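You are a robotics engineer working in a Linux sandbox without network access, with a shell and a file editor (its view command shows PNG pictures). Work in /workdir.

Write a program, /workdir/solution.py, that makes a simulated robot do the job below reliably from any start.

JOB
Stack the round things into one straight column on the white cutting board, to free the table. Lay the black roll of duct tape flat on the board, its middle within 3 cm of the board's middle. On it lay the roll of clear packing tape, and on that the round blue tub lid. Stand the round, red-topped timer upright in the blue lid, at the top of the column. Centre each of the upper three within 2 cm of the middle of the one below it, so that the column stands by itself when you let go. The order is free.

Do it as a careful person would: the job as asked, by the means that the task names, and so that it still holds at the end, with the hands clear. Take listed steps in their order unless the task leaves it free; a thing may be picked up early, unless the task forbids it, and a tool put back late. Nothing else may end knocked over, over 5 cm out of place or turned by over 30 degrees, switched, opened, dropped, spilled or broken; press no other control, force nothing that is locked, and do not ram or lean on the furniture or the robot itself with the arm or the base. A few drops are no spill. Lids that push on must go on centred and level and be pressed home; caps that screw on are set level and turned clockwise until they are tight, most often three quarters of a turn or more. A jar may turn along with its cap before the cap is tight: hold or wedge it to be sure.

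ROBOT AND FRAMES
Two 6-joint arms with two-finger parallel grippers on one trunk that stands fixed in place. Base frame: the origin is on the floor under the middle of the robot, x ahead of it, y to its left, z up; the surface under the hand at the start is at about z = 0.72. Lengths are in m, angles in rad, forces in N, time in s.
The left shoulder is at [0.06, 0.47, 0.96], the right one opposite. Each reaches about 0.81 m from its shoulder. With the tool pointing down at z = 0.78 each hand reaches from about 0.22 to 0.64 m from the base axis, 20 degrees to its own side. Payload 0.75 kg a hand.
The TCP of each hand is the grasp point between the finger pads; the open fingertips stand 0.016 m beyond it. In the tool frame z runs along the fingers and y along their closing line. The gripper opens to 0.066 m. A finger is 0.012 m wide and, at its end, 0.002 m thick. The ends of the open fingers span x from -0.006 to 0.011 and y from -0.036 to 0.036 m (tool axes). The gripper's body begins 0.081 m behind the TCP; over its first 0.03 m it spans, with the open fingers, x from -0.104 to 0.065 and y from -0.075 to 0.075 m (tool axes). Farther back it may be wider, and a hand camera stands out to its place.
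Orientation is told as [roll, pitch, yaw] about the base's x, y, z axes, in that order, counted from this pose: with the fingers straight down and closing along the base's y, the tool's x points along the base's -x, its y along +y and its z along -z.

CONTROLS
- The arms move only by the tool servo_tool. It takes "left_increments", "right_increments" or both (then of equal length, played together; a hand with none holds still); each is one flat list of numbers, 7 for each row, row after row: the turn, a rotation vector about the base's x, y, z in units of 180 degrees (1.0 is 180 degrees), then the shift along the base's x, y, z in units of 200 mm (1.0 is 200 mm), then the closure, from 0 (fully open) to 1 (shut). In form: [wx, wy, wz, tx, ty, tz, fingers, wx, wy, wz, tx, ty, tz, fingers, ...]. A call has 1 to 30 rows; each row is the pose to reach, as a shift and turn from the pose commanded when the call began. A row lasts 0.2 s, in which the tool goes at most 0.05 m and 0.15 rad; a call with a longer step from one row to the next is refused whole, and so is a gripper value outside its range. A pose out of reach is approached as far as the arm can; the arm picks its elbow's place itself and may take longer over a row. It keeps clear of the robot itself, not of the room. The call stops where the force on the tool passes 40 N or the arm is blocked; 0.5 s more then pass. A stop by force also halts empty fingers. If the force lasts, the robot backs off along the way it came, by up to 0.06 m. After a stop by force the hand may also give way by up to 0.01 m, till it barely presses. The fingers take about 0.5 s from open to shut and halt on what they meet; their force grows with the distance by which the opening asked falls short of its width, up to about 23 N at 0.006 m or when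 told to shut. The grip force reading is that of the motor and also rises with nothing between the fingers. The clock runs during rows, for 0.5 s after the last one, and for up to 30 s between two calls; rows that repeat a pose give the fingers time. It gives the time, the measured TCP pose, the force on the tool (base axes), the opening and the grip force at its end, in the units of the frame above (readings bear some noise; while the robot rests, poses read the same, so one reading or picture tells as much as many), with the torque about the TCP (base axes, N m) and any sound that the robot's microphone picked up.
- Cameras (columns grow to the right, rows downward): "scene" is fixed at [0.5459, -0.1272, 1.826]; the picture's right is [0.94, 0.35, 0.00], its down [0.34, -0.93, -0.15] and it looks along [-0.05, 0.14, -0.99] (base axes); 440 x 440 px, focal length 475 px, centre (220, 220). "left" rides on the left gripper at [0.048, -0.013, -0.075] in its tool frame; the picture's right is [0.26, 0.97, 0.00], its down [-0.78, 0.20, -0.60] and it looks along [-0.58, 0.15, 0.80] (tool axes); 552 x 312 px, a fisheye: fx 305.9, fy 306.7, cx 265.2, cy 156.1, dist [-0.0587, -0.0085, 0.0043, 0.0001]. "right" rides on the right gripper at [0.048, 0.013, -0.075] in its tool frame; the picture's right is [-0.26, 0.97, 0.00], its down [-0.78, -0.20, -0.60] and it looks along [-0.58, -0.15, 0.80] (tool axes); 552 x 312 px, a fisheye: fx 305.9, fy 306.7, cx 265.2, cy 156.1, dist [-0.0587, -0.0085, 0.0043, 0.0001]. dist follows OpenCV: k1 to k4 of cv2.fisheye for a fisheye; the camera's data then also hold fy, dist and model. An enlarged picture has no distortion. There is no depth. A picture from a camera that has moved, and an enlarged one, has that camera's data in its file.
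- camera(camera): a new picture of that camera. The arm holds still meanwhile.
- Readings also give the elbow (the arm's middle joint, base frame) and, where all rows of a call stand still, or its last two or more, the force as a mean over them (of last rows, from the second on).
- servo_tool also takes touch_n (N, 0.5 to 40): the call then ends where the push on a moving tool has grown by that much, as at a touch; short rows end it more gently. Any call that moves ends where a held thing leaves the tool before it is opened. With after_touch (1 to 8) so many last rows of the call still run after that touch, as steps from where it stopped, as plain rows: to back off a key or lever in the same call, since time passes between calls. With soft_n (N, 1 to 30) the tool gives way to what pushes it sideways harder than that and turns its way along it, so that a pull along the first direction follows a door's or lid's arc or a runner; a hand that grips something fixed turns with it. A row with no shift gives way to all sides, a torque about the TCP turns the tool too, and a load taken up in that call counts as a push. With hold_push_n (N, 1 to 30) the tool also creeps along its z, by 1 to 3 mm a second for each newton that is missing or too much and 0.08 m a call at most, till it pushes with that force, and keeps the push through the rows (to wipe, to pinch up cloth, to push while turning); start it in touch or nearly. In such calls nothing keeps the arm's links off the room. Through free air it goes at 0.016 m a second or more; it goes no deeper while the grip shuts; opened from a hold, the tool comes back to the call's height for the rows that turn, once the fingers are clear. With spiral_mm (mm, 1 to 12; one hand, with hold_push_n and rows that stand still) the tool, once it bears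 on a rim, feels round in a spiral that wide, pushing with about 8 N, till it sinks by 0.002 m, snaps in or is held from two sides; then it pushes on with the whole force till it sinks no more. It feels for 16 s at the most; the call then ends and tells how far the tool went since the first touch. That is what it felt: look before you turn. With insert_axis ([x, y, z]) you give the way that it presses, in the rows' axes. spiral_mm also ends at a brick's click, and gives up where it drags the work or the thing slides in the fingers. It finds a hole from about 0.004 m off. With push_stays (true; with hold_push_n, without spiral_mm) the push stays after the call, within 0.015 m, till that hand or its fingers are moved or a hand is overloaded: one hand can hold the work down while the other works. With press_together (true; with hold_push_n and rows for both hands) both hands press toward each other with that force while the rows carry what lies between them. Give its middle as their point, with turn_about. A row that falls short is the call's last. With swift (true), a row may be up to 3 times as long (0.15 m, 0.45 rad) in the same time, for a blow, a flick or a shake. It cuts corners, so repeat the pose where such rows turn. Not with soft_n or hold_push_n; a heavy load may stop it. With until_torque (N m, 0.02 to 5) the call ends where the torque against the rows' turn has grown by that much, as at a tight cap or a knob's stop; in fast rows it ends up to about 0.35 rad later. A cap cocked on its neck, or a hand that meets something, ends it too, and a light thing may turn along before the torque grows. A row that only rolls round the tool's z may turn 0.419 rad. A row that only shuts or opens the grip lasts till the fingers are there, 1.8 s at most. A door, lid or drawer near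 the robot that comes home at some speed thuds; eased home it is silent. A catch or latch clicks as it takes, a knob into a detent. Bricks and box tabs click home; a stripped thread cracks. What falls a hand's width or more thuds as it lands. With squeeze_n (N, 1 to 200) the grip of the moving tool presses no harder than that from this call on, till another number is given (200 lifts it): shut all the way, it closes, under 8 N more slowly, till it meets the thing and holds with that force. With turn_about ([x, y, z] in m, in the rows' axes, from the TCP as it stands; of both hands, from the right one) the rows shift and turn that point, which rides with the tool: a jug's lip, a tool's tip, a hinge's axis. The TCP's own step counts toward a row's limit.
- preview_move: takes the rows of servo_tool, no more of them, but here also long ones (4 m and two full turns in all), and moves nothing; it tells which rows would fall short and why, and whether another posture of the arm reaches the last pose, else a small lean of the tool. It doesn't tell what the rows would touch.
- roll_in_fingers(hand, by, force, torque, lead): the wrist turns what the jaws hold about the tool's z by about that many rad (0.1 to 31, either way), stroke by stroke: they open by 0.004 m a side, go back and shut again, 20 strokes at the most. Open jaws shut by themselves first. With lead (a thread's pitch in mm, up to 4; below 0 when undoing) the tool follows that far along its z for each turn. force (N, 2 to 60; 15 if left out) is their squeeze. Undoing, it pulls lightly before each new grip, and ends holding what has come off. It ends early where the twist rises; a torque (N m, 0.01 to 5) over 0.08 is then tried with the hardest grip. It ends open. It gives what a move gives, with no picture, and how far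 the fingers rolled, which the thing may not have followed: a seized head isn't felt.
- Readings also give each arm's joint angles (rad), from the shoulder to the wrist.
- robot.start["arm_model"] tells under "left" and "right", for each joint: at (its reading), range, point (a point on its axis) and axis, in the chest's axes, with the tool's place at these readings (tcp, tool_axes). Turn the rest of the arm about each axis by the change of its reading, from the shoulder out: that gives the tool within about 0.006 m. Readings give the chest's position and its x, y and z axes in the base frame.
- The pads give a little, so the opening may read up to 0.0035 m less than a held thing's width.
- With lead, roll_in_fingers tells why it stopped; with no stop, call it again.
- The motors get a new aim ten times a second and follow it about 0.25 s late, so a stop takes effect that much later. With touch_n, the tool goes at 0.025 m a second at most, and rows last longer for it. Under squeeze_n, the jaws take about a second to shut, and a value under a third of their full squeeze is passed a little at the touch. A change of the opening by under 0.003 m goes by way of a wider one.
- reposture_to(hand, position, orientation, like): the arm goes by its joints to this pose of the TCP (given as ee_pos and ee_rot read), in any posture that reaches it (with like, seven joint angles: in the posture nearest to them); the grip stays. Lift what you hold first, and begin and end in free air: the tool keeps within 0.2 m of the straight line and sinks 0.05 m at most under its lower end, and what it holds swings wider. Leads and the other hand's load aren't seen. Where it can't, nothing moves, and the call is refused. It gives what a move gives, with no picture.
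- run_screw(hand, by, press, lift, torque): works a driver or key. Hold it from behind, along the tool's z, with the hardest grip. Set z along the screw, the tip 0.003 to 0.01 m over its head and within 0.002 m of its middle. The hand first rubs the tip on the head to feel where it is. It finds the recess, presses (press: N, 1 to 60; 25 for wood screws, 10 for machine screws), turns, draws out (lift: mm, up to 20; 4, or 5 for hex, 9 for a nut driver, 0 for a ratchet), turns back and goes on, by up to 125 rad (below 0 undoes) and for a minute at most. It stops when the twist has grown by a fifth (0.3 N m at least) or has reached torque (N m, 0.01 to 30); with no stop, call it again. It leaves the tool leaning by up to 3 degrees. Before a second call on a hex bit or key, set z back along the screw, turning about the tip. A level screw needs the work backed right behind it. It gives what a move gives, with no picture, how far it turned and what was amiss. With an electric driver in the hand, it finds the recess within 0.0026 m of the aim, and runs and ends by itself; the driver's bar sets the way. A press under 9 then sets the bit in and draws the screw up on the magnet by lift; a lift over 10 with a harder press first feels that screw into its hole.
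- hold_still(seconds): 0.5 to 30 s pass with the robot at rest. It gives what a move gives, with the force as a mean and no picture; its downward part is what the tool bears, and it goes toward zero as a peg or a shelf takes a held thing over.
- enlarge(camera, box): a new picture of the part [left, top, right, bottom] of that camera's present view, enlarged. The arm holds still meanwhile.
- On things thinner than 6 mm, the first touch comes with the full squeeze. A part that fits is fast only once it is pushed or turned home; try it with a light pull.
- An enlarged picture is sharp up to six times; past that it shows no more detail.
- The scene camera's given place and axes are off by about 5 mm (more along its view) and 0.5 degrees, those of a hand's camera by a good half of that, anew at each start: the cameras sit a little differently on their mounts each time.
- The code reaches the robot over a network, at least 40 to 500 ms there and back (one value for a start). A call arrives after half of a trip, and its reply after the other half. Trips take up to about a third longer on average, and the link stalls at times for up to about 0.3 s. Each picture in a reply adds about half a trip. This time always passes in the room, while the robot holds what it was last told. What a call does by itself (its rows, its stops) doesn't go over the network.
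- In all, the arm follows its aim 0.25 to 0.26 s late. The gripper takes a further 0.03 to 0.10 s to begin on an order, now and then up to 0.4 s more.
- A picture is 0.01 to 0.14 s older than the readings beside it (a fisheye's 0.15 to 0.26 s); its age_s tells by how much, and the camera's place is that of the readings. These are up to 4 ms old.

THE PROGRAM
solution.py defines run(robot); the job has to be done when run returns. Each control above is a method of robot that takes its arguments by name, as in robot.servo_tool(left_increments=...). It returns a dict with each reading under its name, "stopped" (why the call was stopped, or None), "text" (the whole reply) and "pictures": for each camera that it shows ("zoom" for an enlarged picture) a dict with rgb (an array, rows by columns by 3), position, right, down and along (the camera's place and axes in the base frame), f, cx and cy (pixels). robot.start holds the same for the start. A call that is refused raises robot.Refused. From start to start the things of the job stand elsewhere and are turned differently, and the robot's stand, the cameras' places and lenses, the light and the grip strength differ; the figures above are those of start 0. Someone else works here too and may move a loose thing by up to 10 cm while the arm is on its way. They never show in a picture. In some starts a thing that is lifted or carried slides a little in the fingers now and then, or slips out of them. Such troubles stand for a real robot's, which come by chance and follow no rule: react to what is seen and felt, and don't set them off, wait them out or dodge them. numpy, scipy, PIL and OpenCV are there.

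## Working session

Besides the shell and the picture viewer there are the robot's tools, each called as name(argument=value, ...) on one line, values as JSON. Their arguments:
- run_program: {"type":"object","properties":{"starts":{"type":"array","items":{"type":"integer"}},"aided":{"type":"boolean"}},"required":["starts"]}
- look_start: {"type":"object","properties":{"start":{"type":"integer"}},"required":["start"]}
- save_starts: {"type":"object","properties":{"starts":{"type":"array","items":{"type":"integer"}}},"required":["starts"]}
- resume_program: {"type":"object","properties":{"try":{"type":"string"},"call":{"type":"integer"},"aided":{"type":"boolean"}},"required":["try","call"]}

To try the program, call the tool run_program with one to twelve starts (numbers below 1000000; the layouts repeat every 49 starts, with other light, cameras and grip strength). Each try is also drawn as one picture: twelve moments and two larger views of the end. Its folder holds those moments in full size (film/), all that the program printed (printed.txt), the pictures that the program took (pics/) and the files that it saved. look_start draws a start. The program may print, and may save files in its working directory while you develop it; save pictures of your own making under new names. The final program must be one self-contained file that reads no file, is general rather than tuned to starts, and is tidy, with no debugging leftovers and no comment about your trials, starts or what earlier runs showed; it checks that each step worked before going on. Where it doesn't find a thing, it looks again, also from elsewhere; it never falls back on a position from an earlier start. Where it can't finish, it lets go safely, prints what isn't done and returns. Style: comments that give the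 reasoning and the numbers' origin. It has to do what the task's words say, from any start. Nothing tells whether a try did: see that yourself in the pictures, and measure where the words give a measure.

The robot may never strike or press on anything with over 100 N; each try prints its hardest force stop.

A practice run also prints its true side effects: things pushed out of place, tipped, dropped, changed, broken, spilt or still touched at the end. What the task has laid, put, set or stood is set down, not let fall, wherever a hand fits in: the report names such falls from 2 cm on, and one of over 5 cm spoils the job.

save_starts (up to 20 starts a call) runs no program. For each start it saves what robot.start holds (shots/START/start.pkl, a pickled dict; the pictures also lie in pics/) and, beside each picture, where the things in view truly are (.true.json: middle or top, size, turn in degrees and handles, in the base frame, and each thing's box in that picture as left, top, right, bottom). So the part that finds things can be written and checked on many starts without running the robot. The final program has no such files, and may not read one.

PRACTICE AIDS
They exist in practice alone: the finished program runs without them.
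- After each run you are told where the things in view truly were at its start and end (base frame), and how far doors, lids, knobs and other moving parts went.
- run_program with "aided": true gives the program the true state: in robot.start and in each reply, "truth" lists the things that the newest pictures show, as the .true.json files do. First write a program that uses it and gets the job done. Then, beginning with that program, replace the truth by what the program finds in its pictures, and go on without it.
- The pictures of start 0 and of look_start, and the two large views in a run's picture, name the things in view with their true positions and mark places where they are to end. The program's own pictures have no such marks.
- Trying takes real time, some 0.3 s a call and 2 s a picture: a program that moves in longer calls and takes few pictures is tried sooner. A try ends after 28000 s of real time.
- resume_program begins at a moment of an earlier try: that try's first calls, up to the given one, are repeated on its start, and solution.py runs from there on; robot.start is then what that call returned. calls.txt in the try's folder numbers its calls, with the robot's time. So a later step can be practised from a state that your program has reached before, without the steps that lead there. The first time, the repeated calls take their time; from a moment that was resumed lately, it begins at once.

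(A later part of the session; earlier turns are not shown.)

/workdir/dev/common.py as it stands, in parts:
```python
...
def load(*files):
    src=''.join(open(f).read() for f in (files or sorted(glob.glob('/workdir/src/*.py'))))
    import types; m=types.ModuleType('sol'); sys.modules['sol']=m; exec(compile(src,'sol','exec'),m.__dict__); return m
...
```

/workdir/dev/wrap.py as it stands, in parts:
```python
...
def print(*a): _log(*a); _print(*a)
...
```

View /workdir/dev/a.png

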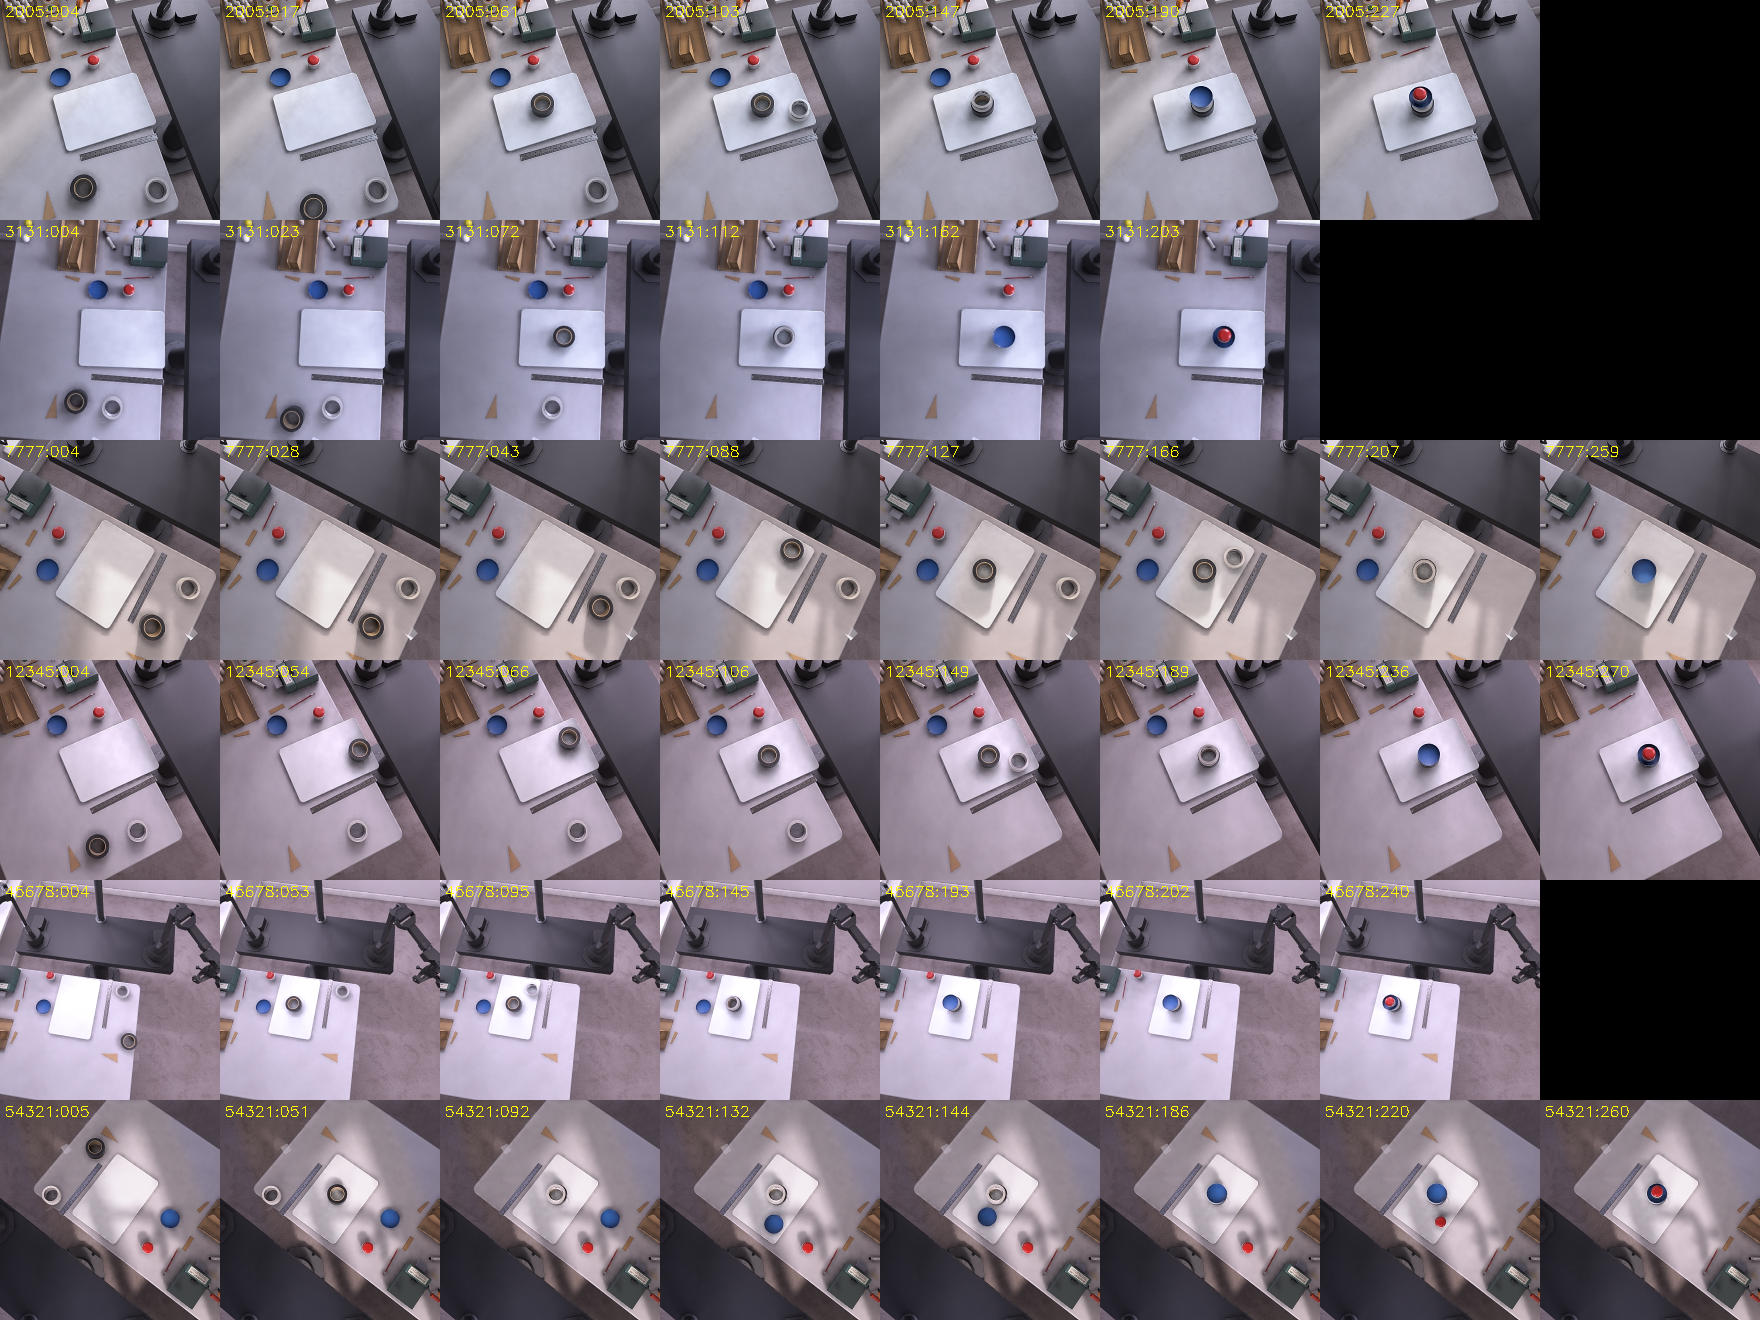

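View /workdir/runs/028_start88888/film.png

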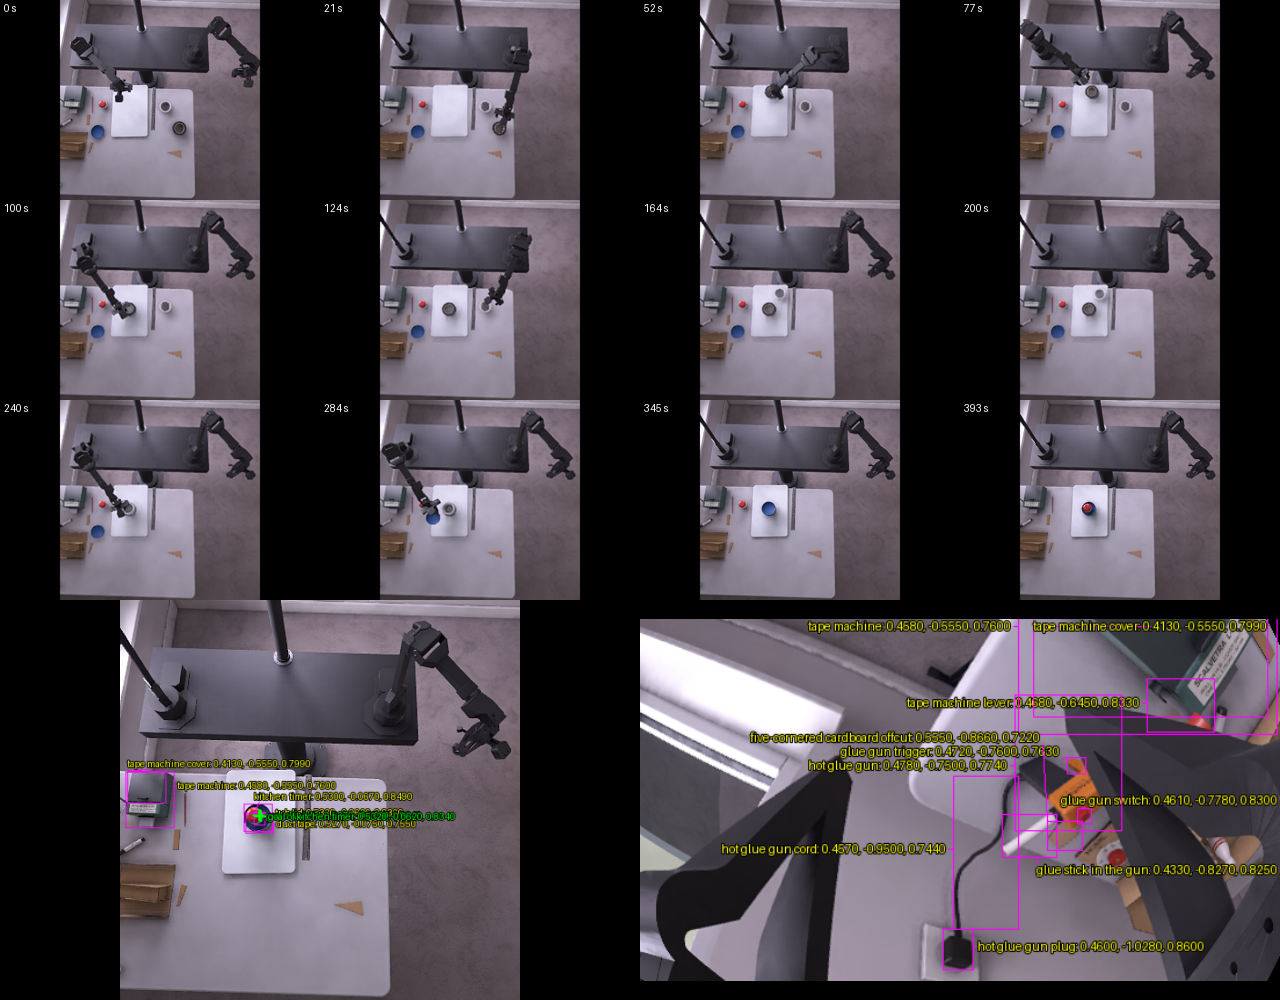

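run_program(starts=[147039,196040,245041,294042,343043,392047,441048,539019,588033,637008], aided=false)

```text
start 147039: the program ran to its end; ended at 458 s after 242 calls; force stops 0; side effects: none; picture: runs/029_start147039/film.png
truly, at the start (base frame, m): duct tape middle [0.706, 0.257, 0.744], turned 5.0 degrees; cutting board top [0.529, -0.11, 0.731], turned -88.0 degrees; packing tape roll middle [0.448, 0.281, 0.744], turned 151.0 degrees; tub lid middle [0.722, -0.378, 0.729], turned -10.0 degrees; kitchen timer middle [0.481, -0.374, 0.737], turned -76.0 degrees; cutting board middle [0.529, -0.11, 0.726], turned -88.0 degrees; steel ruler middle [0.506, 0.097, 0.721], turned -180.0 degrees; timer dial middle [0.481, -0.374, 0.768], turned to 0.0 degrees (shut 0.0, open 355.0); loose tape end middle [0.479, 0.217, 0.744], turned to 0.0 degrees (shut -12.0, open 100.0)
truly, at the end (base frame, m): duct tape middle [0.525, -0.118, 0.755], turned -70.0 degrees; packing tape roll middle [0.526, -0.113, 0.803], turned 98.0 degrees; tub lid middle [0.533, -0.109, 0.836], turned 10.0 degrees; kitchen timer middle [0.53, -0.113, 0.849], turned -55.0 degrees; tape machine lever middle [0.468, -0.695, 0.833], turned to -0.0 degrees (shut 0.0, open 65.0); tape machine cover middle [0.413, -0.605, 0.799], turned to -0.0 degrees (shut 0.0, open 105.0); glue gun switch middle [0.461, -0.828, 0.83], slid to 0.0 (shut 0.0, open 0.007); glue stick in the gun middle [0.433, -0.877, 0.825], slid to 0.0 (shut 0.0, open 0.055); hot glue gun middle [0.478, -0.8, 0.774], turned 60.0 degrees; tape machine middle [0.458, -0.605, 0.76], turned -90.0 degrees; glue gun trigger middle [0.472, -0.81, 0.763], turned to -0.0 degrees (shut 0.0, open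 20.0); pencil middle [0.48, -0.465, 0.724], turned 7.0 degrees; hot glue gun plug middle [0.46, -1.078, 0.86], turned 180.0 degrees; hot glue gun cord middle [0.457, -1.0, 0.744]
truly, parts that move: timer dial turns from 0 (shut) to 355 (open) degrees: 0 at the start, 0 to 0 on the way, 0 at the end; loose tape end turns from -12 (shut) to 100 (open) degrees: 0 at the start, 0 to 0.3 on the way, 0.3 at the end; tape machine lever turns from 0 (shut) to 65 (open) degrees: -0 at the start, -0 to -0 on the way, -0 at the end; tape machine cover turns from 0 (shut) to 105 (open) degrees: -0 at the start, -0 to -0 on the way, -0 at the end; glue gun switch slides from 0 (shut) to 7 (open) mm: 0 at the start, 0 to 0 on the way, 0 at the end; glue stick in the gun slides from 0 (shut) to 55 (open) mm: 0 at the start, 0 to 0 on the way, 0 at the end; glue gun trigger turns from 0 (shut) to 20 (open) degrees: -0 at the start, -0 to -0 on the way, -0 at the end; end of the front tape strip turns from 0 (shut) to 150 (open) degrees: -0.1 at the start, -0.1 to -0.1 on the way, -0.1 at the end
The column stands.

start 196040: the program ran to its end; ended at 265 s after 163 calls; force stops 0; side effects: none; picture: runs/029_start196040/film.png
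truly, at the start (base frame, m): duct tape middle [0.724, 0.356, 0.744], turned 157.0 degrees; cutting board top [0.47, 0.049, 0.731], turned 92.0 degrees; packing tape roll middle [0.323, 0.36, 0.744], turned -175.0 degrees; tub lid middle [0.519, -0.316, 0.729], turned 169.0 degrees; kitchen timer middle [0.371, -0.226, 0.737], turned -143.0 degrees; timer dial middle [0.371, -0.226, 0.768], turned to 0.0 degrees (shut 0.0, open 355.0); loose tape end middle [0.384, 0.324, 0.744], turned to 0.0 degrees (shut -12.0, open 100.0); cutting board middle [0.47, 0.049, 0.726], turned 92.0 degrees; steel ruler middle [0.456, 0.251, 0.721], turned -180.0 degrees; pencil middle [0.43, -0.415, 0.724], turned 7.0 degrees
truly, at the end (base frame, m): duct tape middle [0.471, 0.047, 0.755], turned 114.0 degrees; packing tape roll middle [0.464, 0.044, 0.803], turned -153.0 degrees; tub lid middle [0.456, 0.042, 0.836], turned -105.0 degrees; kitchen timer middle [0.456, 0.043, 0.849], turned -75.0 degrees; tape machine lever middle [0.418, -0.645, 0.833], turned to -0.0 degrees (shut 0.0, open 65.0); glue gun switch middle [0.411, -0.778, 0.83], slid to 0.0 (shut 0.0, open 0.007); glue stick in the gun middle [0.383, -0.827, 0.825], slid to 0.0 (shut 0.0, open 0.055); tape machine cover middle [0.363, -0.555, 0.799], turned to -0.0 degrees (shut 0.0, open 105.0); hot glue gun middle [0.428, -0.75, 0.774], turned 60.0 degrees; tape machine middle [0.408, -0.555, 0.76], turned -90.0 degrees; hot glue gun plug middle [0.41, -1.028, 0.86], turned 180.0 degrees; hot glue gun cord middle [0.407, -0.95, 0.744]; five-cornered cardboard offcut middle [0.505, -0.866, 0.722], turned -78.0 degrees; pencil middle [0.43, -0.415, 0.724], turned 7.0 degrees; cardboard patch middle [0.6, -0.712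, 0.722], turned -5.0 degrees
truly, parts that move: timer dial turns from 0 (shut) to 355 (open) degrees: 0 at the start, 0 to 0 on the way, 0 at the end; loose tape end turns from -12 (shut) to 100 (open) degrees: 0 at the start, -0.2 to 0 on the way, -0.2 at the end; tape machine lever turns from 0 (shut) to 65 (open) degrees: -0 at the start, -0 to -0 on the way, -0 at the end; glue gun switch slides from 0 (shut) to 7 (open) mm: 0 at the start, 0 to 0 on the way, 0 at the end; glue stick in the gun slides from 0 (shut) to 55 (open) mm: 0 at the start, 0 to 0 on the way, 0 at the end; tape machine cover turns from 0 (shut) to 105 (open) degrees: -0 at the start, -0 to -0 on the way, -0 at the end; glue gun trigger turns from 0 (shut) to 20 (open) degrees: -0 at the start, -0 to -0 on the way, -0 at the end; end of the front tape strip turns from 0 (shut) to 150 (open) degrees: -0.1 at the start, -0.1 to -0.1 on the way, -0.1 at the end
The column stands.

start 245041: the program ran to its end; ended at 330 s after 192 calls; force stops 0; side effects: none; picture: runs/029_start245041/film.png
truly, at the start (base frame, m): duct tape middle [0.675, 0.317, 0.744], turned 86.0 degrees; cutting board top [0.512, -0.011, 0.731], turned 90.0 degrees; packing tape roll middle [0.387, 0.387, 0.744], turned 36.0 degrees; tub lid middle [0.677, -0.357, 0.729], turned 41.0 degrees; kitchen timer middle [0.502, -0.348, 0.737], turned 49.0 degrees; cutting board middle [0.512, -0.011, 0.726], turned 90.0 degrees; loose tape end middle [0.316, 0.386, 0.744], turned to 0.0 degrees (shut -12.0, open 100.0); timer dial middle [0.502, -0.348, 0.768], turned to 0.0 degrees (shut 0.0, open 355.0); steel ruler middle [0.456, 0.195, 0.721], turned -179.0 degrees; tape strip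 middle [0.594, 0.423, 0.72], turned -110.0 degrees; pencil middle [0.43, -0.465, 0.724], turned 7.0 degrees
truly, at the end (base frame, m): duct tape middle [0.51, -0.01, 0.755], turned 74.0 degrees; cutting board top [0.512, -0.011, 0.731], turned 90.0 degrees; packing tape roll middle [0.502, -0.014, 0.803], turned -93.0 degrees; tub lid middle [0.508, -0.012, 0.836], turned 82.0 degrees; kitchen timer middle [0.509, -0.009, 0.849], turned 40.0 degrees; tape machine lever middle [0.418, -0.695, 0.833], turned to -0.0 degrees (shut 0.0, open 65.0); tape machine cover middle [0.363, -0.605, 0.799], turned to -0.0 degrees (shut 0.0, open 105.0); glue gun switch middle [0.412, -0.828, 0.83], slid to 0.0 (shut 0.0, open 0.007); glue stick in the gun middle [0.383, -0.877, 0.825], slid to 0.0 (shut 0.0, open 0.055); hot glue gun middle [0.428, -0.8, 0.774], turned 60.0 degrees; tape machine middle [0.408, -0.605, 0.76], turned -90.0 degrees; glue gun trigger middle [0.422, -0.81, 0.763], turned to -0.0 degrees (shut 0.0, open 20.0); pencil middle [0.43, -0.465, 0.724], turned 7.0 degrees; hot glue gun plug middle [0.41, -1.078, 0.86], turned -180.0 degrees; hot glue gun cord middle [0.407, -1.0, 0.744]; five-cornered cardboard offcut middle [0.505, -0.916, 0.722], turned -78.0 degrees
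truly, parts that move: loose tape end turns from -12 (shut) to 100 (open) degrees: 0 at the start, -7.5 to 2 on the way, -5.5 at the end; timer dial turns from 0 (shut) to 355 (open) degrees: 0 at the start, 0 to 0.6 on the way, 0.6 at the end; tape machine lever turns from 0 (shut) to 65 (open) degrees: -0 at the start, -0 to -0 on the way, -0 at the end; tape machine cover turns from 0 (shut) to 105 (open) degrees: -0 at the start, -0 to -0 on the way, -0 at the end; glue stick in the gun slides from 0 (shut) to 55 (open) mm: 0 at the start, 0 to 0 on the way, 0 at the end; glue gun trigger turns from 0 (shut) to 20 (open) degrees: -0 at the start, -0 to -0 on the way, -0 at the end; end of the front tape strip turns from 0 (shut) to 150 (open) degrees: -0.1 at the start, -0.1 to -0.1 on the way, -0.1 at the end; end of the middle tape strip turns from 0 (shut) to 150 (open) degrees: -24 at the start, -24 to -24 on the way, -24 at the end
Looking again after this: the packing tape has slipped from the fingers.
Once more after this: stopped in row 1 (left hand): the held thing left the tool; the commanded pose is now the measured one.
Looking again after this: the right hand's camera does not show the tub lid where it was.
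The column stands.

start 294042: the program ran to its end; ended at 307 s after 182 calls; force stops 0; side effects: none; picture: runs/029_start294042/film.png
truly, at the start (base frame, m): duct tape middle [0.669, 0.28, 0.744], turned 167.0 degrees; cutting board top [0.451, -0.116, 0.731], turned -89.0 degrees; packing tape roll middle [0.456, 0.179, 0.744], turned -66.0 degrees; tub lid middle [0.623, -0.384, 0.729], turned -103.0 degrees; kitchen timer middle [0.462, -0.388, 0.737], turned 161.0 degrees; cutting board middle [0.451, -0.116, 0.726], turned -89.0 degrees; timer dial middle [0.462, -0.388, 0.768], turned to 0.0 degrees (shut 0.0, open 355.0); steel ruler middle [0.456, 0.073, 0.721], turned -180.0 degrees
truly, at the end (base frame, m): duct tape middle [0.447, -0.116, 0.755], turned 122.0 degrees; cutting board top [0.451, -0.116, 0.731], turned -89.0 degrees; packing tape roll middle [0.445, -0.111, 0.803], turned -15.0 degrees; tub lid middle [0.442, -0.109, 0.836], turned -75.0 degrees; kitchen timer middle [0.445, -0.11, 0.849], turned -161.0 degrees; tape machine lever middle [0.418, -0.695, 0.833], turned to -0.0 degrees (shut 0.0, open 65.0); tape machine cover middle [0.363, -0.605, 0.799], turned to -0.0 degrees (shut 0.0, open 105.0); glue gun switch middle [0.411, -0.828, 0.83], slid to 0.0 (shut 0.0, open 0.007); glue stick in the gun middle [0.383, -0.877, 0.825], slid to 0.0 (shut 0.0, open 0.055); hot glue gun middle [0.428, -0.8, 0.774], turned 60.0 degrees; tape machine middle [0.408, -0.605, 0.76], turned -90.0 degrees; glue gun trigger middle [0.422, -0.81, 0.763], turned to -0.0 degrees (shut 0.0, open 20.0); pencil middle [0.43, -0.465, 0.724], turned 7.0 degrees; hot glue gun plug middle [0.41, -1.078, 0.86], turned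 180.0 degrees; hot glue gun cord middle [0.407, -1.0, 0.744]; five-cornered cardboard offcut middle [0.505, -0.916, 0.722], turned -78.0 degrees
truly, parts that move: timer dial turns from 0 (shut) to 355 (open) degrees: 0 at the start, 0 to 0 on the way, 0 at the end; tape machine lever turns from 0 (shut) to 65 (open) degrees: -0 at the start, -0 to -0 on the way, -0 at the end; tape machine cover turns from 0 (shut) to 105 (open) degrees: -0 at the start, -0 to -0 on the way, -0 at the end; glue gun switch slides from 0 (shut) to 7 (open) mm: 0 at the start, 0 to 0 on the way, 0 at the end; glue stick in the gun slides from 0 (shut) to 55 (open) mm: 0 at the start, 0 to 0 on the way, 0 at the end; glue gun trigger turns from 0 (shut) to 20 (open) degrees: -0 at the start, -0 to -0 on the way, -0 at the end; loose tape end turns from -12 (shut) to 100 (open) degrees: 0 at the start, -0.7 to 0 on the way, -0.4 at the end; end of the front tape strip turns from 0 (shut) to 150 (open) degrees: -0.1 at the start, -0.1 to -0.1 on the way, -0.1 at the end
Looking again after this: the left hand's camera does not show the packing tape where it was.
The column stands.

start 343043: the program ran to its end; ended at 1010 s after 456 calls; force stops 0; side effects: timer tipped; timer was dropped, not set down; kitchen timer was let fall 14 cm into its place; picture: runs/029_start343043/film.png
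truly, at the start (base frame, m): duct tape middle [0.651, 0.284, 0.744], turned 2.0 degrees; cutting board top [0.529, -0.001, 0.731], turned -88.0 degrees; packing tape roll middle [0.411, 0.3, 0.744], turned 77.0 degrees; tub lid middle [0.633, -0.359, 0.729], turned 138.0 degrees; kitchen timer middle [0.471, -0.307, 0.737], turned 104.0 degrees; loose tape end middle [0.358, 0.252, 0.744], turned to 0.0 degrees (shut -12.0, open 100.0); steel ruler middle [0.506, 0.206, 0.721], turned -180.0 degrees; cutting board middle [0.529, -0.001, 0.726], turned -88.0 degrees; timer dial middle [0.471, -0.307, 0.768], turned to 0.0 degrees (shut 0.0, open 355.0)
truly, at the end (base frame, m): duct tape middle [0.522, 0.003, 0.755], turned -31.0 degrees; packing tape roll middle [0.53, 0.003, 0.803], turned 135.0 degrees; tub lid middle [0.533, 0.005, 0.837], turned -163.0 degrees; kitchen timer middle [0.437, -0.06, 0.763], turned 129.0 degrees; tape machine lever middle [0.468, -0.695, 0.833], turned to -0.0 degrees (shut 0.0, open 65.0); tape machine cover middle [0.413, -0.605, 0.799], turned to -0.0 degrees (shut 0.0, open 105.0); glue gun switch middle [0.461, -0.828, 0.83], slid to 0.0 (shut 0.0, open 0.007); glue stick in the gun middle [0.433, -0.877, 0.825], slid to 0.0 (shut 0.0, open 0.055); hot glue gun middle [0.478, -0.8, 0.774], turned 60.0 degrees; tape machine middle [0.458, -0.605, 0.76], turned -90.0 degrees; glue gun trigger middle [0.472, -0.81, 0.763], turned to -0.0 degrees (shut 0.0, open 20.0); pencil middle [0.48, -0.465, 0.724], turned 7.0 degrees; hot glue gun cord middle [0.457, -1.0, 0.744]; hot glue gun plug middle [0.46, -1.078, 0.86], turned 180.0 degrees; five-cornered cardboard offcut middle [0.555, -0.916, 0.722], turned -78.0 degrees
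truly, parts that move: loose tape end turns from -12 (shut) to 100 (open) degrees: 0 at the start, -0.7 to 0 on the way, -0.6 at the end; timer dial turns from 0 (shut) to 355 (open) degrees: 0 at the start, 0 to 4.3 on the way, 1 at the end; tape machine lever turns from 0 (shut) to 65 (open) degrees: -0 at the start, -0 to -0 on the way, -0 at the end; tape machine cover turns from 0 (shut) to 105 (open) degrees: -0 at the start, -0 to -0 on the way, -0 at the end; glue gun switch slides from 0 (shut) to 7 (open) mm: 0 at the start, 0 to 0 on the way, 0 at the end; glue stick in the gun slides from 0 (shut) to 55 (open) mm: 0 at the start, 0 to 0 on the way, 0 at the end; glue gun trigger turns from 0 (shut) to 20 (open) degrees: -0 at the start, -0 to -0 on the way, -0 at the end; bend of the front tape strip turns from 0 (shut) to 100 (open) degrees: -0.2 at the start, -0.2 to -0.2 on the way, -0.2 at the end
Looking again after this: the left hand's camera does not show the duct tape where it was.
Looking again after this: the right hand's camera does not show the timer where it was.
Looking again after this: the right hand's camera does not show the timer where it was.
Looking again after this: stopped in row 9 (left hand): the held thing left the tool; the commanded pose is now the measured one.
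Looking again after this: the left hand's camera does not show the timer where it was.
Looking again after this: the right hand's camera does not show the timer where it was.
Looking again after this: the right hand's camera does not show the timer where it was.
Looking again after this: the left hand's camera does not show the timer where it was.
Looking again after this: the left hand's camera does not show the timer where it was.
Looking again after this: the right hand's camera does not show the timer where it was.
Looking again after this: the right hand's camera does not show the timer where it was.
Looking again after this: the right hand's camera does not show the timer where it was.
Looking again after this: the left hand's camera does not show the timer where it was.
Looking again after this: the left hand's camera does not show the timer where it was.
Looking again after this: the right hand's camera does not show the timer where it was.
Looking again after this: the right hand's camera does not show the timer where it was.
Giving up: 20 moves were not enough. Not stacked: timer.

start 392047: the program ran to its end; ended at 323 s after 179 calls; force stops 0; side effects: none; picture: runs/029_start392047/film.png
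truly, at the start (base frame, m): duct tape middle [0.569, 0.286, 0.744], turned 154.0 degrees; cutting board top [0.44, -0.048, 0.731], turned -88.0 degrees; packing tape roll middle [0.378, 0.313, 0.744], turned 86.0 degrees; tub lid middle [0.646, -0.308, 0.729], turned -98.0 degrees; kitchen timer middle [0.438, -0.317, 0.737], turned 20.0 degrees; loose tape end middle [0.333, 0.258, 0.744], turned to 0.0 degrees (shut -12.0, open 100.0); cutting board middle [0.44, -0.048, 0.726], turned -88.0 degrees; steel ruler middle [0.417, 0.158, 0.721], turned -179.0 degrees; timer dial middle [0.438, -0.317, 0.768], turned to 0.0 degrees (shut 0.0, open 355.0)
truly, at the end (base frame, m): duct tape middle [0.441, -0.049, 0.755], turned 143.0 degrees; cutting board top [0.44, -0.048, 0.731], turned -87.0 degrees; packing tape roll middle [0.44, -0.049, 0.803], turned -23.0 degrees; tub lid middle [0.44, -0.044, 0.836], turned -67.0 degrees; kitchen timer middle [0.437, -0.042, 0.849], turned 55.0 degrees; tape machine lever middle [0.418, -0.695, 0.833], turned to -0.0 degrees (shut 0.0, open 65.0); tape machine cover middle [0.363, -0.605, 0.799], turned to -0.0 degrees (shut 0.0, open 105.0); glue gun switch middle [0.412, -0.828, 0.83], slid to 0.0 (shut 0.0, open 0.007); glue stick in the gun middle [0.383, -0.877, 0.825], slid to 0.0 (shut 0.0, open 0.055); hot glue gun middle [0.428, -0.8, 0.774], turned 60.0 degrees; tape machine middle [0.408, -0.605, 0.76], turned -90.0 degrees; glue gun trigger middle [0.422, -0.81, 0.763], turned to -0.0 degrees (shut 0.0, open 20.0); pencil middle [0.43, -0.465, 0.724], turned 7.0 degrees; hot glue gun plug middle [0.41, -1.078, 0.86], turned -180.0 degrees; hot glue gun cord middle [0.407, -1.0, 0.744]; five-cornered cardboard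 offcut middle [0.505, -0.916, 0.722], turned -78.0 degrees
truly, parts that move: loose tape end turns from -12 (shut) to 100 (open) degrees: 0 at the start, -0.5 to 0 on the way, -0.5 at the end; timer dial turns from 0 (shut) to 355 (open) degrees: 0 at the start, 0 to 0.7 on the way, 0.7 at the end; tape machine lever turns from 0 (shut) to 65 (open) degrees: -0 at the start, -0 to -0 on the way, -0 at the end; tape machine cover turns from 0 (shut) to 105 (open) degrees: -0 at the start, -0 to -0 on the way, -0 at the end; glue gun switch slides from 0 (shut) to 7 (open) mm: 0 at the start, 0 to 0 on the way, 0 at the end; glue stick in the gun slides from 0 (shut) to 55 (open) mm: 0 at the start, 0 to 0 on the way, 0 at the end; glue gun trigger turns from 0 (shut) to 20 (open) degrees: -0 at the start, -0 to -0 on the way, -0 at the end; end of the front tape strip turns from 0 (shut) to 150 (open) degrees: -0.1 at the start, -0.1 to -0.1 on the way, -0.1 at the end
Looking again after this: stopped in row 7 (right hand): the held thing left the tool; the commanded pose is now the measured one.
The column stands.

start 441048: the program ran to its end; ended at 242 s after 153 calls; force stops 0; side effects: none; picture: runs/029_start441048/film.png
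truly, at the start (base frame, m): duct tape middle [0.636, 0.266, 0.744], turned 127.0 degrees; cutting board top [0.479, -0.065, 0.731], turned -88.0 degrees; packing tape roll middle [0.435, 0.304, 0.744], turned -73.0 degrees; tub lid middle [0.625, -0.434, 0.729], turned 112.0 degrees; kitchen timer middle [0.43, -0.361, 0.737], turned -24.0 degrees; cutting board middle [0.479, -0.065, 0.726], turned -88.0 degrees; timer dial middle [0.43, -0.361, 0.768], turned to 0.0 degrees (shut 0.0, open 355.0); steel ruler middle [0.456, 0.142, 0.721], turned -179.0 degrees; loose tape end middle [0.457, 0.372, 0.744], turned to 0.0 degrees (shut -12.0, open 100.0)
truly, at the end (base frame, m): duct tape middle [0.474, -0.063, 0.755], turned 125.0 degrees; packing tape roll middle [0.476, -0.066, 0.803], turned -16.0 degrees; tub lid middle [0.471, -0.059, 0.836], turned 150.0 degrees; kitchen timer middle [0.481, -0.059, 0.849], turned 10.0 degrees; tape machine lever middle [0.418, -0.745, 0.833], turned to -0.0 degrees (shut 0.0, open 65.0); tape machine cover middle [0.363, -0.655, 0.799], turned to -0.0 degrees (shut 0.0, open 105.0); glue gun switch middle [0.412, -0.878, 0.83], slid to 0.0 (shut 0.0, open 0.007); tape machine middle [0.408, -0.655, 0.76], turned -90.0 degrees; glue stick in the gun middle [0.383, -0.927, 0.825], slid to 0.0 (shut 0.0, open 0.055); hot glue gun middle [0.428, -0.85, 0.774], turned 60.0 degrees; glue gun trigger middle [0.422, -0.86, 0.763], turned to -0.0 degrees (shut 0.0, open 20.0); pencil middle [0.43, -0.515, 0.724], turned 7.0 degrees; marker pen middle [0.615, -0.731, 0.729], turned -55.0 degrees; cardboard patch middle [0.6, -0.812, 0.722], turned -5.0 degrees; cardboard strip middle [0.575, -0.535, 0.722], turned 3.0 degrees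; five-cornered cardboard offcut middle [0.505, -0.966, 0.722], turned -78.0 degrees
truly, parts that move: timer dial turns from 0 (shut) to 355 (open) degrees: 0 at the start, 0 to 0 on the way, 0 at the end; loose tape end turns from -12 (shut) to 100 (open) degrees: 0 at the start, 0 to 0.6 on the way, 0.4 at the end; tape machine lever turns from 0 (shut) to 65 (open) degrees: -0 at the start, -0 to -0 on the way, -0 at the end; tape machine cover turns from 0 (shut) to 105 (open) degrees: -0 at the start, -0 to -0 on the way, -0 at the end; glue gun switch slides from 0 (shut) to 7 (open) mm: 0 at the start, 0 to 0 on the way, 0 at the end; glue stick in the gun slides from 0 (shut) to 55 (open) mm: 0 at the start, 0 to 0 on the way, 0 at the end; glue gun trigger turns from 0 (shut) to 20 (open) degrees: -0 at the start, -0 to -0 on the way, -0 at the end; bend of the front tape strip turns from 0 (shut) to 100 (open) degrees: -0.2 at the start, -0.2 to -0.2 on the way, -0.2 at the end
The column stands.

start 539019: the program ran to its end; ended at 319 s after 161 calls; force stops 0; side effects: none; picture: runs/029_start539019/film.png
truly, at the start (base frame, m): duct tape middle [0.688, 0.339, 0.744], turned -2.0 degrees; cutting board top [0.479, -0.008, 0.731], turned -88.0 degrees; packing tape roll middle [0.392, 0.391, 0.744], turned 18.0 degrees; tub lid middle [0.703, -0.301, 0.729], turned -150.0 degrees; kitchen timer middle [0.427, -0.341, 0.737], turned -99.0 degrees; cutting board middle [0.479, -0.008, 0.726], turned -88.0 degrees; timer dial middle [0.427, -0.341, 0.768], turned to 0.0 degrees (shut 0.0, open 355.0); steel ruler middle [0.456, 0.199, 0.721], turned -180.0 degrees
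truly, at the end (base frame, m): duct tape middle [0.472, -0.017, 0.755], turned -94.0 degrees; packing tape roll middle [0.474, -0.017, 0.803], turned -97.0 degrees; tub lid middle [0.474, -0.018, 0.836], turned -106.0 degrees; kitchen timer middle [0.475, -0.018, 0.849], turned -21.0 degrees; tape machine lever middle [0.418, -0.695, 0.833], turned to -0.0 degrees (shut 0.0, open 65.0); tape machine cover middle [0.363, -0.605, 0.799], turned to -0.0 degrees (shut 0.0, open 105.0); glue gun switch middle [0.411, -0.828, 0.83], slid to 0.0 (shut 0.0, open 0.007); glue stick in the gun middle [0.383, -0.877, 0.825], slid to 0.0 (shut 0.0, open 0.055); hot glue gun middle [0.428, -0.8, 0.774], turned 60.0 degrees; tape machine middle [0.408, -0.605, 0.76], turned -90.0 degrees; glue gun trigger middle [0.422, -0.81, 0.763], turned to -0.0 degrees (shut 0.0, open 20.0); pencil middle [0.43, -0.465, 0.724], turned 7.0 degrees; hot glue gun plug middle [0.41, -1.078, 0.86], turned 180.0 degrees; hot glue gun cord middle [0.407, -1.0, 0.744]; five-cornered cardboard offcut middle [0.505, -0.916, 0.722], turned -78.0 degrees; cardboard patch middle [0.6, -0.762, 0.722], turned -5.0 degrees
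truly, parts that move: timer dial turns from 0 (shut) to 355 (open) degrees: 0 at the start, 0 to 0 on the way, 0 at the end; loose tape end turns from -12 (shut) to 100 (open) degrees: 0 at the start, 0 to 0.3 on the way, 0.3 at the end; tape machine lever turns from 0 (shut) to 65 (open) degrees: -0 at the start, -0 to -0 on the way, -0 at the end; tape machine cover turns from 0 (shut) to 105 (open) degrees: -0 at the start, -0 to -0 on the way, -0 at the end; glue gun switch slides from 0 (shut) to 7 (open) mm: 0 at the start, 0 to 0 on the way, 0 at the end; glue stick in the gun slides from 0 (shut) to 55 (open) mm: 0 at the start, 0 to 0 on the way, 0 at the end; glue gun trigger turns from 0 (shut) to 20 (open) degrees: -0 at the start, -0 to -0 on the way, -0 at the end; bend of the front tape strip turns from 0 (shut) to 100 (open) degrees: -0.2 at the start, -0.2 to -0.2 on the way, -0.2 at the end
Looking again after this: stopped in row 10 (left hand): the held thing left the tool; the commanded pose is now the measured one.
The column stands.

start 588033: the program ran to its end; ended at 264 s after 166 calls; force stops 0; side effects: none; picture: runs/029_start588033/film.png
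truly, at the start (base frame, m): duct tape middle [0.537, 0.363, 0.744], turned -88.0 degrees; cutting board top [0.448, 0.002, 0.731], turned -88.0 degrees; packing tape roll middle [0.33, 0.299, 0.744], turned 86.0 degrees; tub lid middle [0.642, -0.294, 0.729], turned 28.0 degrees; kitchen timer middle [0.427, -0.334, 0.737], turned 111.0 degrees; cutting board middle [0.448, 0.002, 0.726], turned -88.0 degrees; loose tape end middle [0.285, 0.244, 0.744], turned to 0.0 degrees (shut -12.0, open 100.0); steel ruler middle [0.425, 0.208, 0.721], turned -179.0 degrees; timer dial middle [0.427, -0.334, 0.768], turned to 0.0 degrees (shut 0.0, open 355.0); pencil middle [0.43, -0.415, 0.724], turned 7.0 degrees
truly, at the end (base frame, m): duct tape middle [0.449, 0.005, 0.755], turned -118.0 degrees; packing tape roll middle [0.448, 0.002, 0.803], turned 100.0 degrees; tub lid middle [0.449, -0.002, 0.836], turned 70.0 degrees; kitchen timer middle [0.449, 0.004, 0.849], turned 93.0 degrees; tape machine lever middle [0.418, -0.645, 0.833], turned to -0.0 degrees (shut 0.0, open 65.0); glue gun switch middle [0.412, -0.778, 0.83], slid to 0.0 (shut 0.0, open 0.007); glue stick in the gun middle [0.383, -0.827, 0.825], slid to 0.0 (shut 0.0, open 0.055); tape machine cover middle [0.363, -0.555, 0.799], turned to -0.0 degrees (shut 0.0, open 105.0); hot glue gun middle [0.428, -0.75, 0.774], turned 60.0 degrees; glue gun trigger middle [0.422, -0.76, 0.763], turned to -0.0 degrees (shut 0.0, open 20.0); tape machine middle [0.408, -0.555, 0.76], turned -90.0 degrees; hot glue gun plug middle [0.41, -1.028, 0.86], turned -180.0 degrees; hot glue gun cord middle [0.407, -0.95, 0.744]; five-cornered cardboard offcut middle [0.505, -0.866, 0.722], turned -78.0 degrees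; pencil middle [0.43, -0.415, 0.724], turned 7.0 degrees; cardboard patch middle [0.6, -0.712, 0.722], turned -5.0 degrees
truly, parts that move: loose tape end turns from -12 (shut) to 100 (open) degrees: 0 at the start, -1.5 to 0.2 on the way, -1.5 at the end; timer dial turns from 0 (shut) to 355 (open) degrees: 0 at the start, 0 to 0 on the way, 0 at the end; tape machine lever turns from 0 (shut) to 65 (open) degrees: -0 at the start, -0 to -0 on the way, -0 at the end; glue gun switch slides from 0 (shut) to 7 (open) mm: 0 at the start, 0 to 0 on the way, 0 at the end; glue stick in the gun slides from 0 (shut) to 55 (open) mm: 0 at the start, 0 to 0 on the way, 0 at the end; tape machine cover turns from 0 (shut) to 105 (open) degrees: -0 at the start, -0 to -0 on the way, -0 at the end; glue gun trigger turns from 0 (shut) to 20 (open) degrees: -0 at the start, -0 to -0 on the way, -0 at the end; end of the middle tape strip turns from 0 (shut) to 150 (open) degrees: -24 at the start, -24 to -24 on the way, -24 at the end
Looking again after this: the left hand's camera does not show the packing tape where it was.
The column stands.

start 637008: the program ran to its end; ended at 332 s after 177 calls; force stops 0; side effects: none; picture: runs/029_start637008/film.png
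truly, at the start (base frame, m): duct tape middle [0.659, 0.292, 0.744], turned -89.0 degrees; cutting board top [0.479, -0.056, 0.731], turned -88.0 degrees; packing tape roll middle [0.473, 0.236, 0.744], turned 14.0 degrees; tub lid middle [0.614, -0.314, 0.729], turned -79.0 degrees; kitchen timer middle [0.422, -0.325, 0.737], turned 180.0 degrees; cutting board middle [0.479, -0.056, 0.726], turned -88.0 degrees; timer dial middle [0.422, -0.325, 0.768], turned to 0.0 degrees (shut 0.0, open 355.0); steel ruler middle [0.456, 0.151, 0.721], turned -179.0 degrees; pencil middle [0.43, -0.415, 0.724], turned 7.0 degrees; loose tape end middle [0.407, 0.262, 0.744], turned to 0.0 degrees (shut -12.0, open 100.0); cardboard strip middle [0.575, -0.435, 0.722], turned 3.0 degrees
truly, at the end (base frame, m): duct tape middle [0.476, -0.055, 0.755], turned -104.0 degrees; packing tape roll middle [0.474, -0.056, 0.803], turned 10.0 degrees; tub lid middle [0.475, -0.052, 0.836], turned -68.0 degrees; kitchen timer middle [0.479, -0.047, 0.849], turned -160.0 degrees; tape machine lever middle [0.418, -0.645, 0.833], turned to -0.0 degrees (shut 0.0, open 65.0); glue gun switch middle [0.412, -0.778, 0.83], slid to 0.0 (shut 0.0, open 0.007); glue stick in the gun middle [0.383, -0.827, 0.825], slid to 0.0 (shut 0.0, open 0.055); tape machine cover middle [0.363, -0.555, 0.799], turned to -0.0 degrees (shut 0.0, open 105.0); hot glue gun middle [0.428, -0.75, 0.774], turned 60.0 degrees; glue gun trigger middle [0.422, -0.76, 0.763], turned to -0.0 degrees (shut 0.0, open 20.0); tape machine middle [0.408, -0.555, 0.76], turned -90.0 degrees; hot glue gun plug middle [0.41, -1.028, 0.86], turned -180.0 degrees; hot glue gun cord middle [0.407, -0.95, 0.744]; five-cornered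 cardboard offcut middle [0.505, -0.866, 0.722], turned -78.0 degrees; pencil middle [0.43, -0.415, 0.724], turned 7.0 degrees
truly, parts that move: timer dial turns from 0 (shut) to 355 (open) degrees: 0 at the start, 0 to 0 on the way, 0 at the end; loose tape end turns from -12 (shut) to 100 (open) degrees: 0 at the start, -1.8 to 0.3 on the way, 0.3 at the end; tape machine lever turns from 0 (shut) to 65 (open) degrees: -0 at the start, -0 to -0 on the way, -0 at the end; tape machine cover turns from 0 (shut) to 105 (open) degrees: -0 at the start, -0 to -0 on the way, -0 at the end; glue gun trigger turns from 0 (shut) to 20 (open) degrees: -0 at the start, -0 to -0 on the way, -0 at the end; end of the front tape strip turns from 0 (shut) to 150 (open) degrees: -0.1 at the start, -0.1 to -0.1 on the way, -0.1 at the end; bend of the front tape strip turns from 0 (shut) to 100 (open) degrees: -0.2 at the start, -0.2 to -0.2 on the way, -0.2 at the end; end of the middle tape strip turns from 0 (shut) to 150 (open) degrees: -24 at the start, -24 to -24 on the way, -24 at the end
Looking again after this: the left hand's camera does not show the packing tape where it was.
The column stands.
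```

View /workdir/runs/029_start343043/film.png

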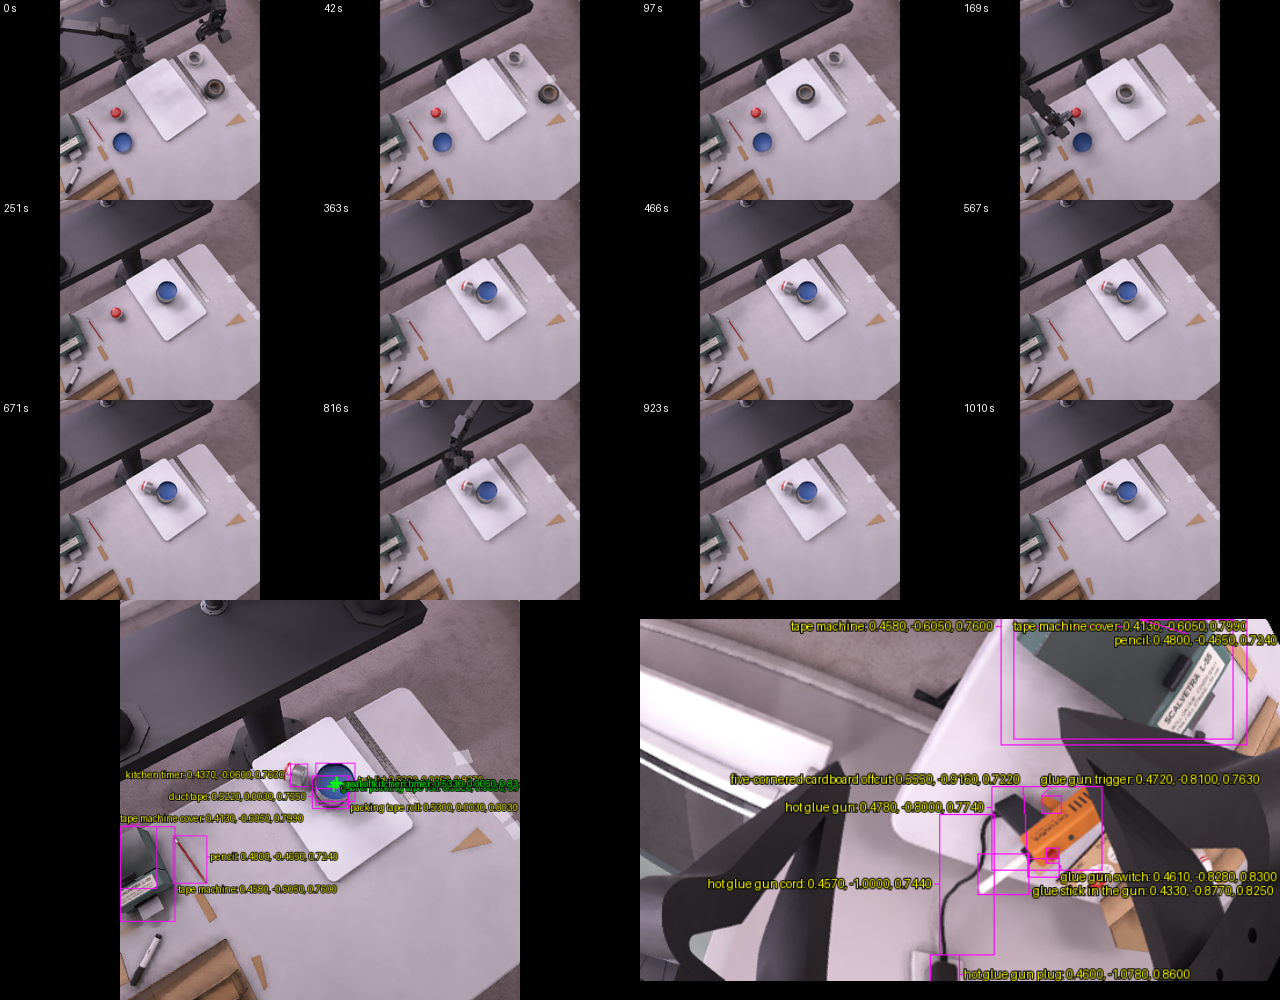

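```bash
cd /workdir && ls runs/029_start343043/pics | grep png | sed 's/.png//' | tr '\n' ' ' | cut -c1-1500; echo; head -3 runs/029_start343043/calls.txt | cut -c1-200
```

```text
000_left 000_right 000_scene 005_scene 006_zoom 007_zoom 009_zoom 011_zoom 012_zoom 015_left 020_left 023_scene 024_zoom 025_zoom 026_zoom 027_zoom 028_zoom 031_left 033_left 040_left 043_left 046_left 061_scene 062_zoom 063_zoom 064_zoom 065_zoom 068_left 071_left 078_left 080_zoom 081_left 084_zoom 085_left 103_scene 104_zoom 105_zoom 106_zoom 109_right 112_right 123_right 125_zoom 126_right 130_zoom 131_right 153_scene 154_zoom 155_zoom 157_right 159_right 162_scene 163_zoom 164_zoom 166_right 168_right 171_scene 172_zoom 173_zoom 175_right 178_right 184_right 186_right 188_right 206_scene 207_zoom 208_zoom 210_left 215_left 224_left 226_zoom 227_left 232_scene 233_zoom 235_left 237_left 239_left 243_right 245_right 247_right 249_zoom 252_left 254_scene 255_zoom 257_left 259_left 261_left 265_right 267_right 269_right 271_zoom 273_right 276_scene 277_zoom 279_left 281_left 283_left 286_right 289_right 291_right 293_zoom 295_right 297_scene 298_zoom 300_left 302_left 304_left 307_right 309_right 312_right 314_zoom 316_left 318_scene 319_zoom 321_left 323_left 325_left 328_right 330_right 333_right 335_zoom 337_left 339_scene 340_zoom 342_left 344_left 346_left 349_right 351_right 353_right 356_zoom 358_right 360_right 362_scene 363_zoom 365_left 367_left 369_left 372_right 374_right 376_right 379_zoom 381_right 383_scene 384_zoom 386_left 388_left 390_left 393_right 395_right 397_right 399_zoom 402_right 404_scene 405_zoom 407_left 409_left 411_left 414_right 416_right 418_

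1 5.1 s servo_tool
2 10.8 s servo_tool
3 11.0 s camera
```

```bash
cd /workdir && sed -n '176,198p' runs/029_start343043/calls.txt | tr '\n' ';'; python - <<'E'
import cv2,numpy as np,json
d='runs/029_start343043/pics/'
N=('159_right','168_right','178_right','215_left','224_left','227_left')
ims=[cv2.putText(cv2.imread(f'{d}{n}.png'),n,(4,16),0,.5,(0,255,255),1) for n in N]
print()
for n in N: print(n,json.load(open(d+n+'.json'))['position'])
cv2.imwrite('dev/a.png',np.vstack([np.hstack(ims[i:i+2]) for i in (0,2,4)]))
E
```

```text
176 322.5 s enlarge;177 329.4 s servo_tool;178 329.7 s camera;179 332.5 s servo_tool;180 333.7 s servo_tool;181 334.9 s servo_tool;182 336.1 s servo_tool;183 336.3 s camera;184 338.2 s servo_tool;185 339.3 s servo_tool;186 340.5 s servo_tool;187 343.5 s servo_tool;188 344.6 s servo_tool;189 346.8 s servo_tool;190 348.8 s servo_tool;191 349.1 s camera;192 352.6 s servo_tool;193 352.8 s enlarge;194 353.7 s camera;195 356.8 s servo_tool;196 363.1 s servo_tool;197 365.0 s servo_tool;198 365.3 s camera;
159_right [0.373, -0.217, 0.8016]
168_right [0.4235, -0.4249, 0.8043]
178_right [0.3615, -0.3316, 0.8345]
215_left [0.3014, 0.0245, 0.829]
224_left [0.3233, -0.0159, 0.8289]
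227_left [0.3767, 0.0027, 0.9532]
```

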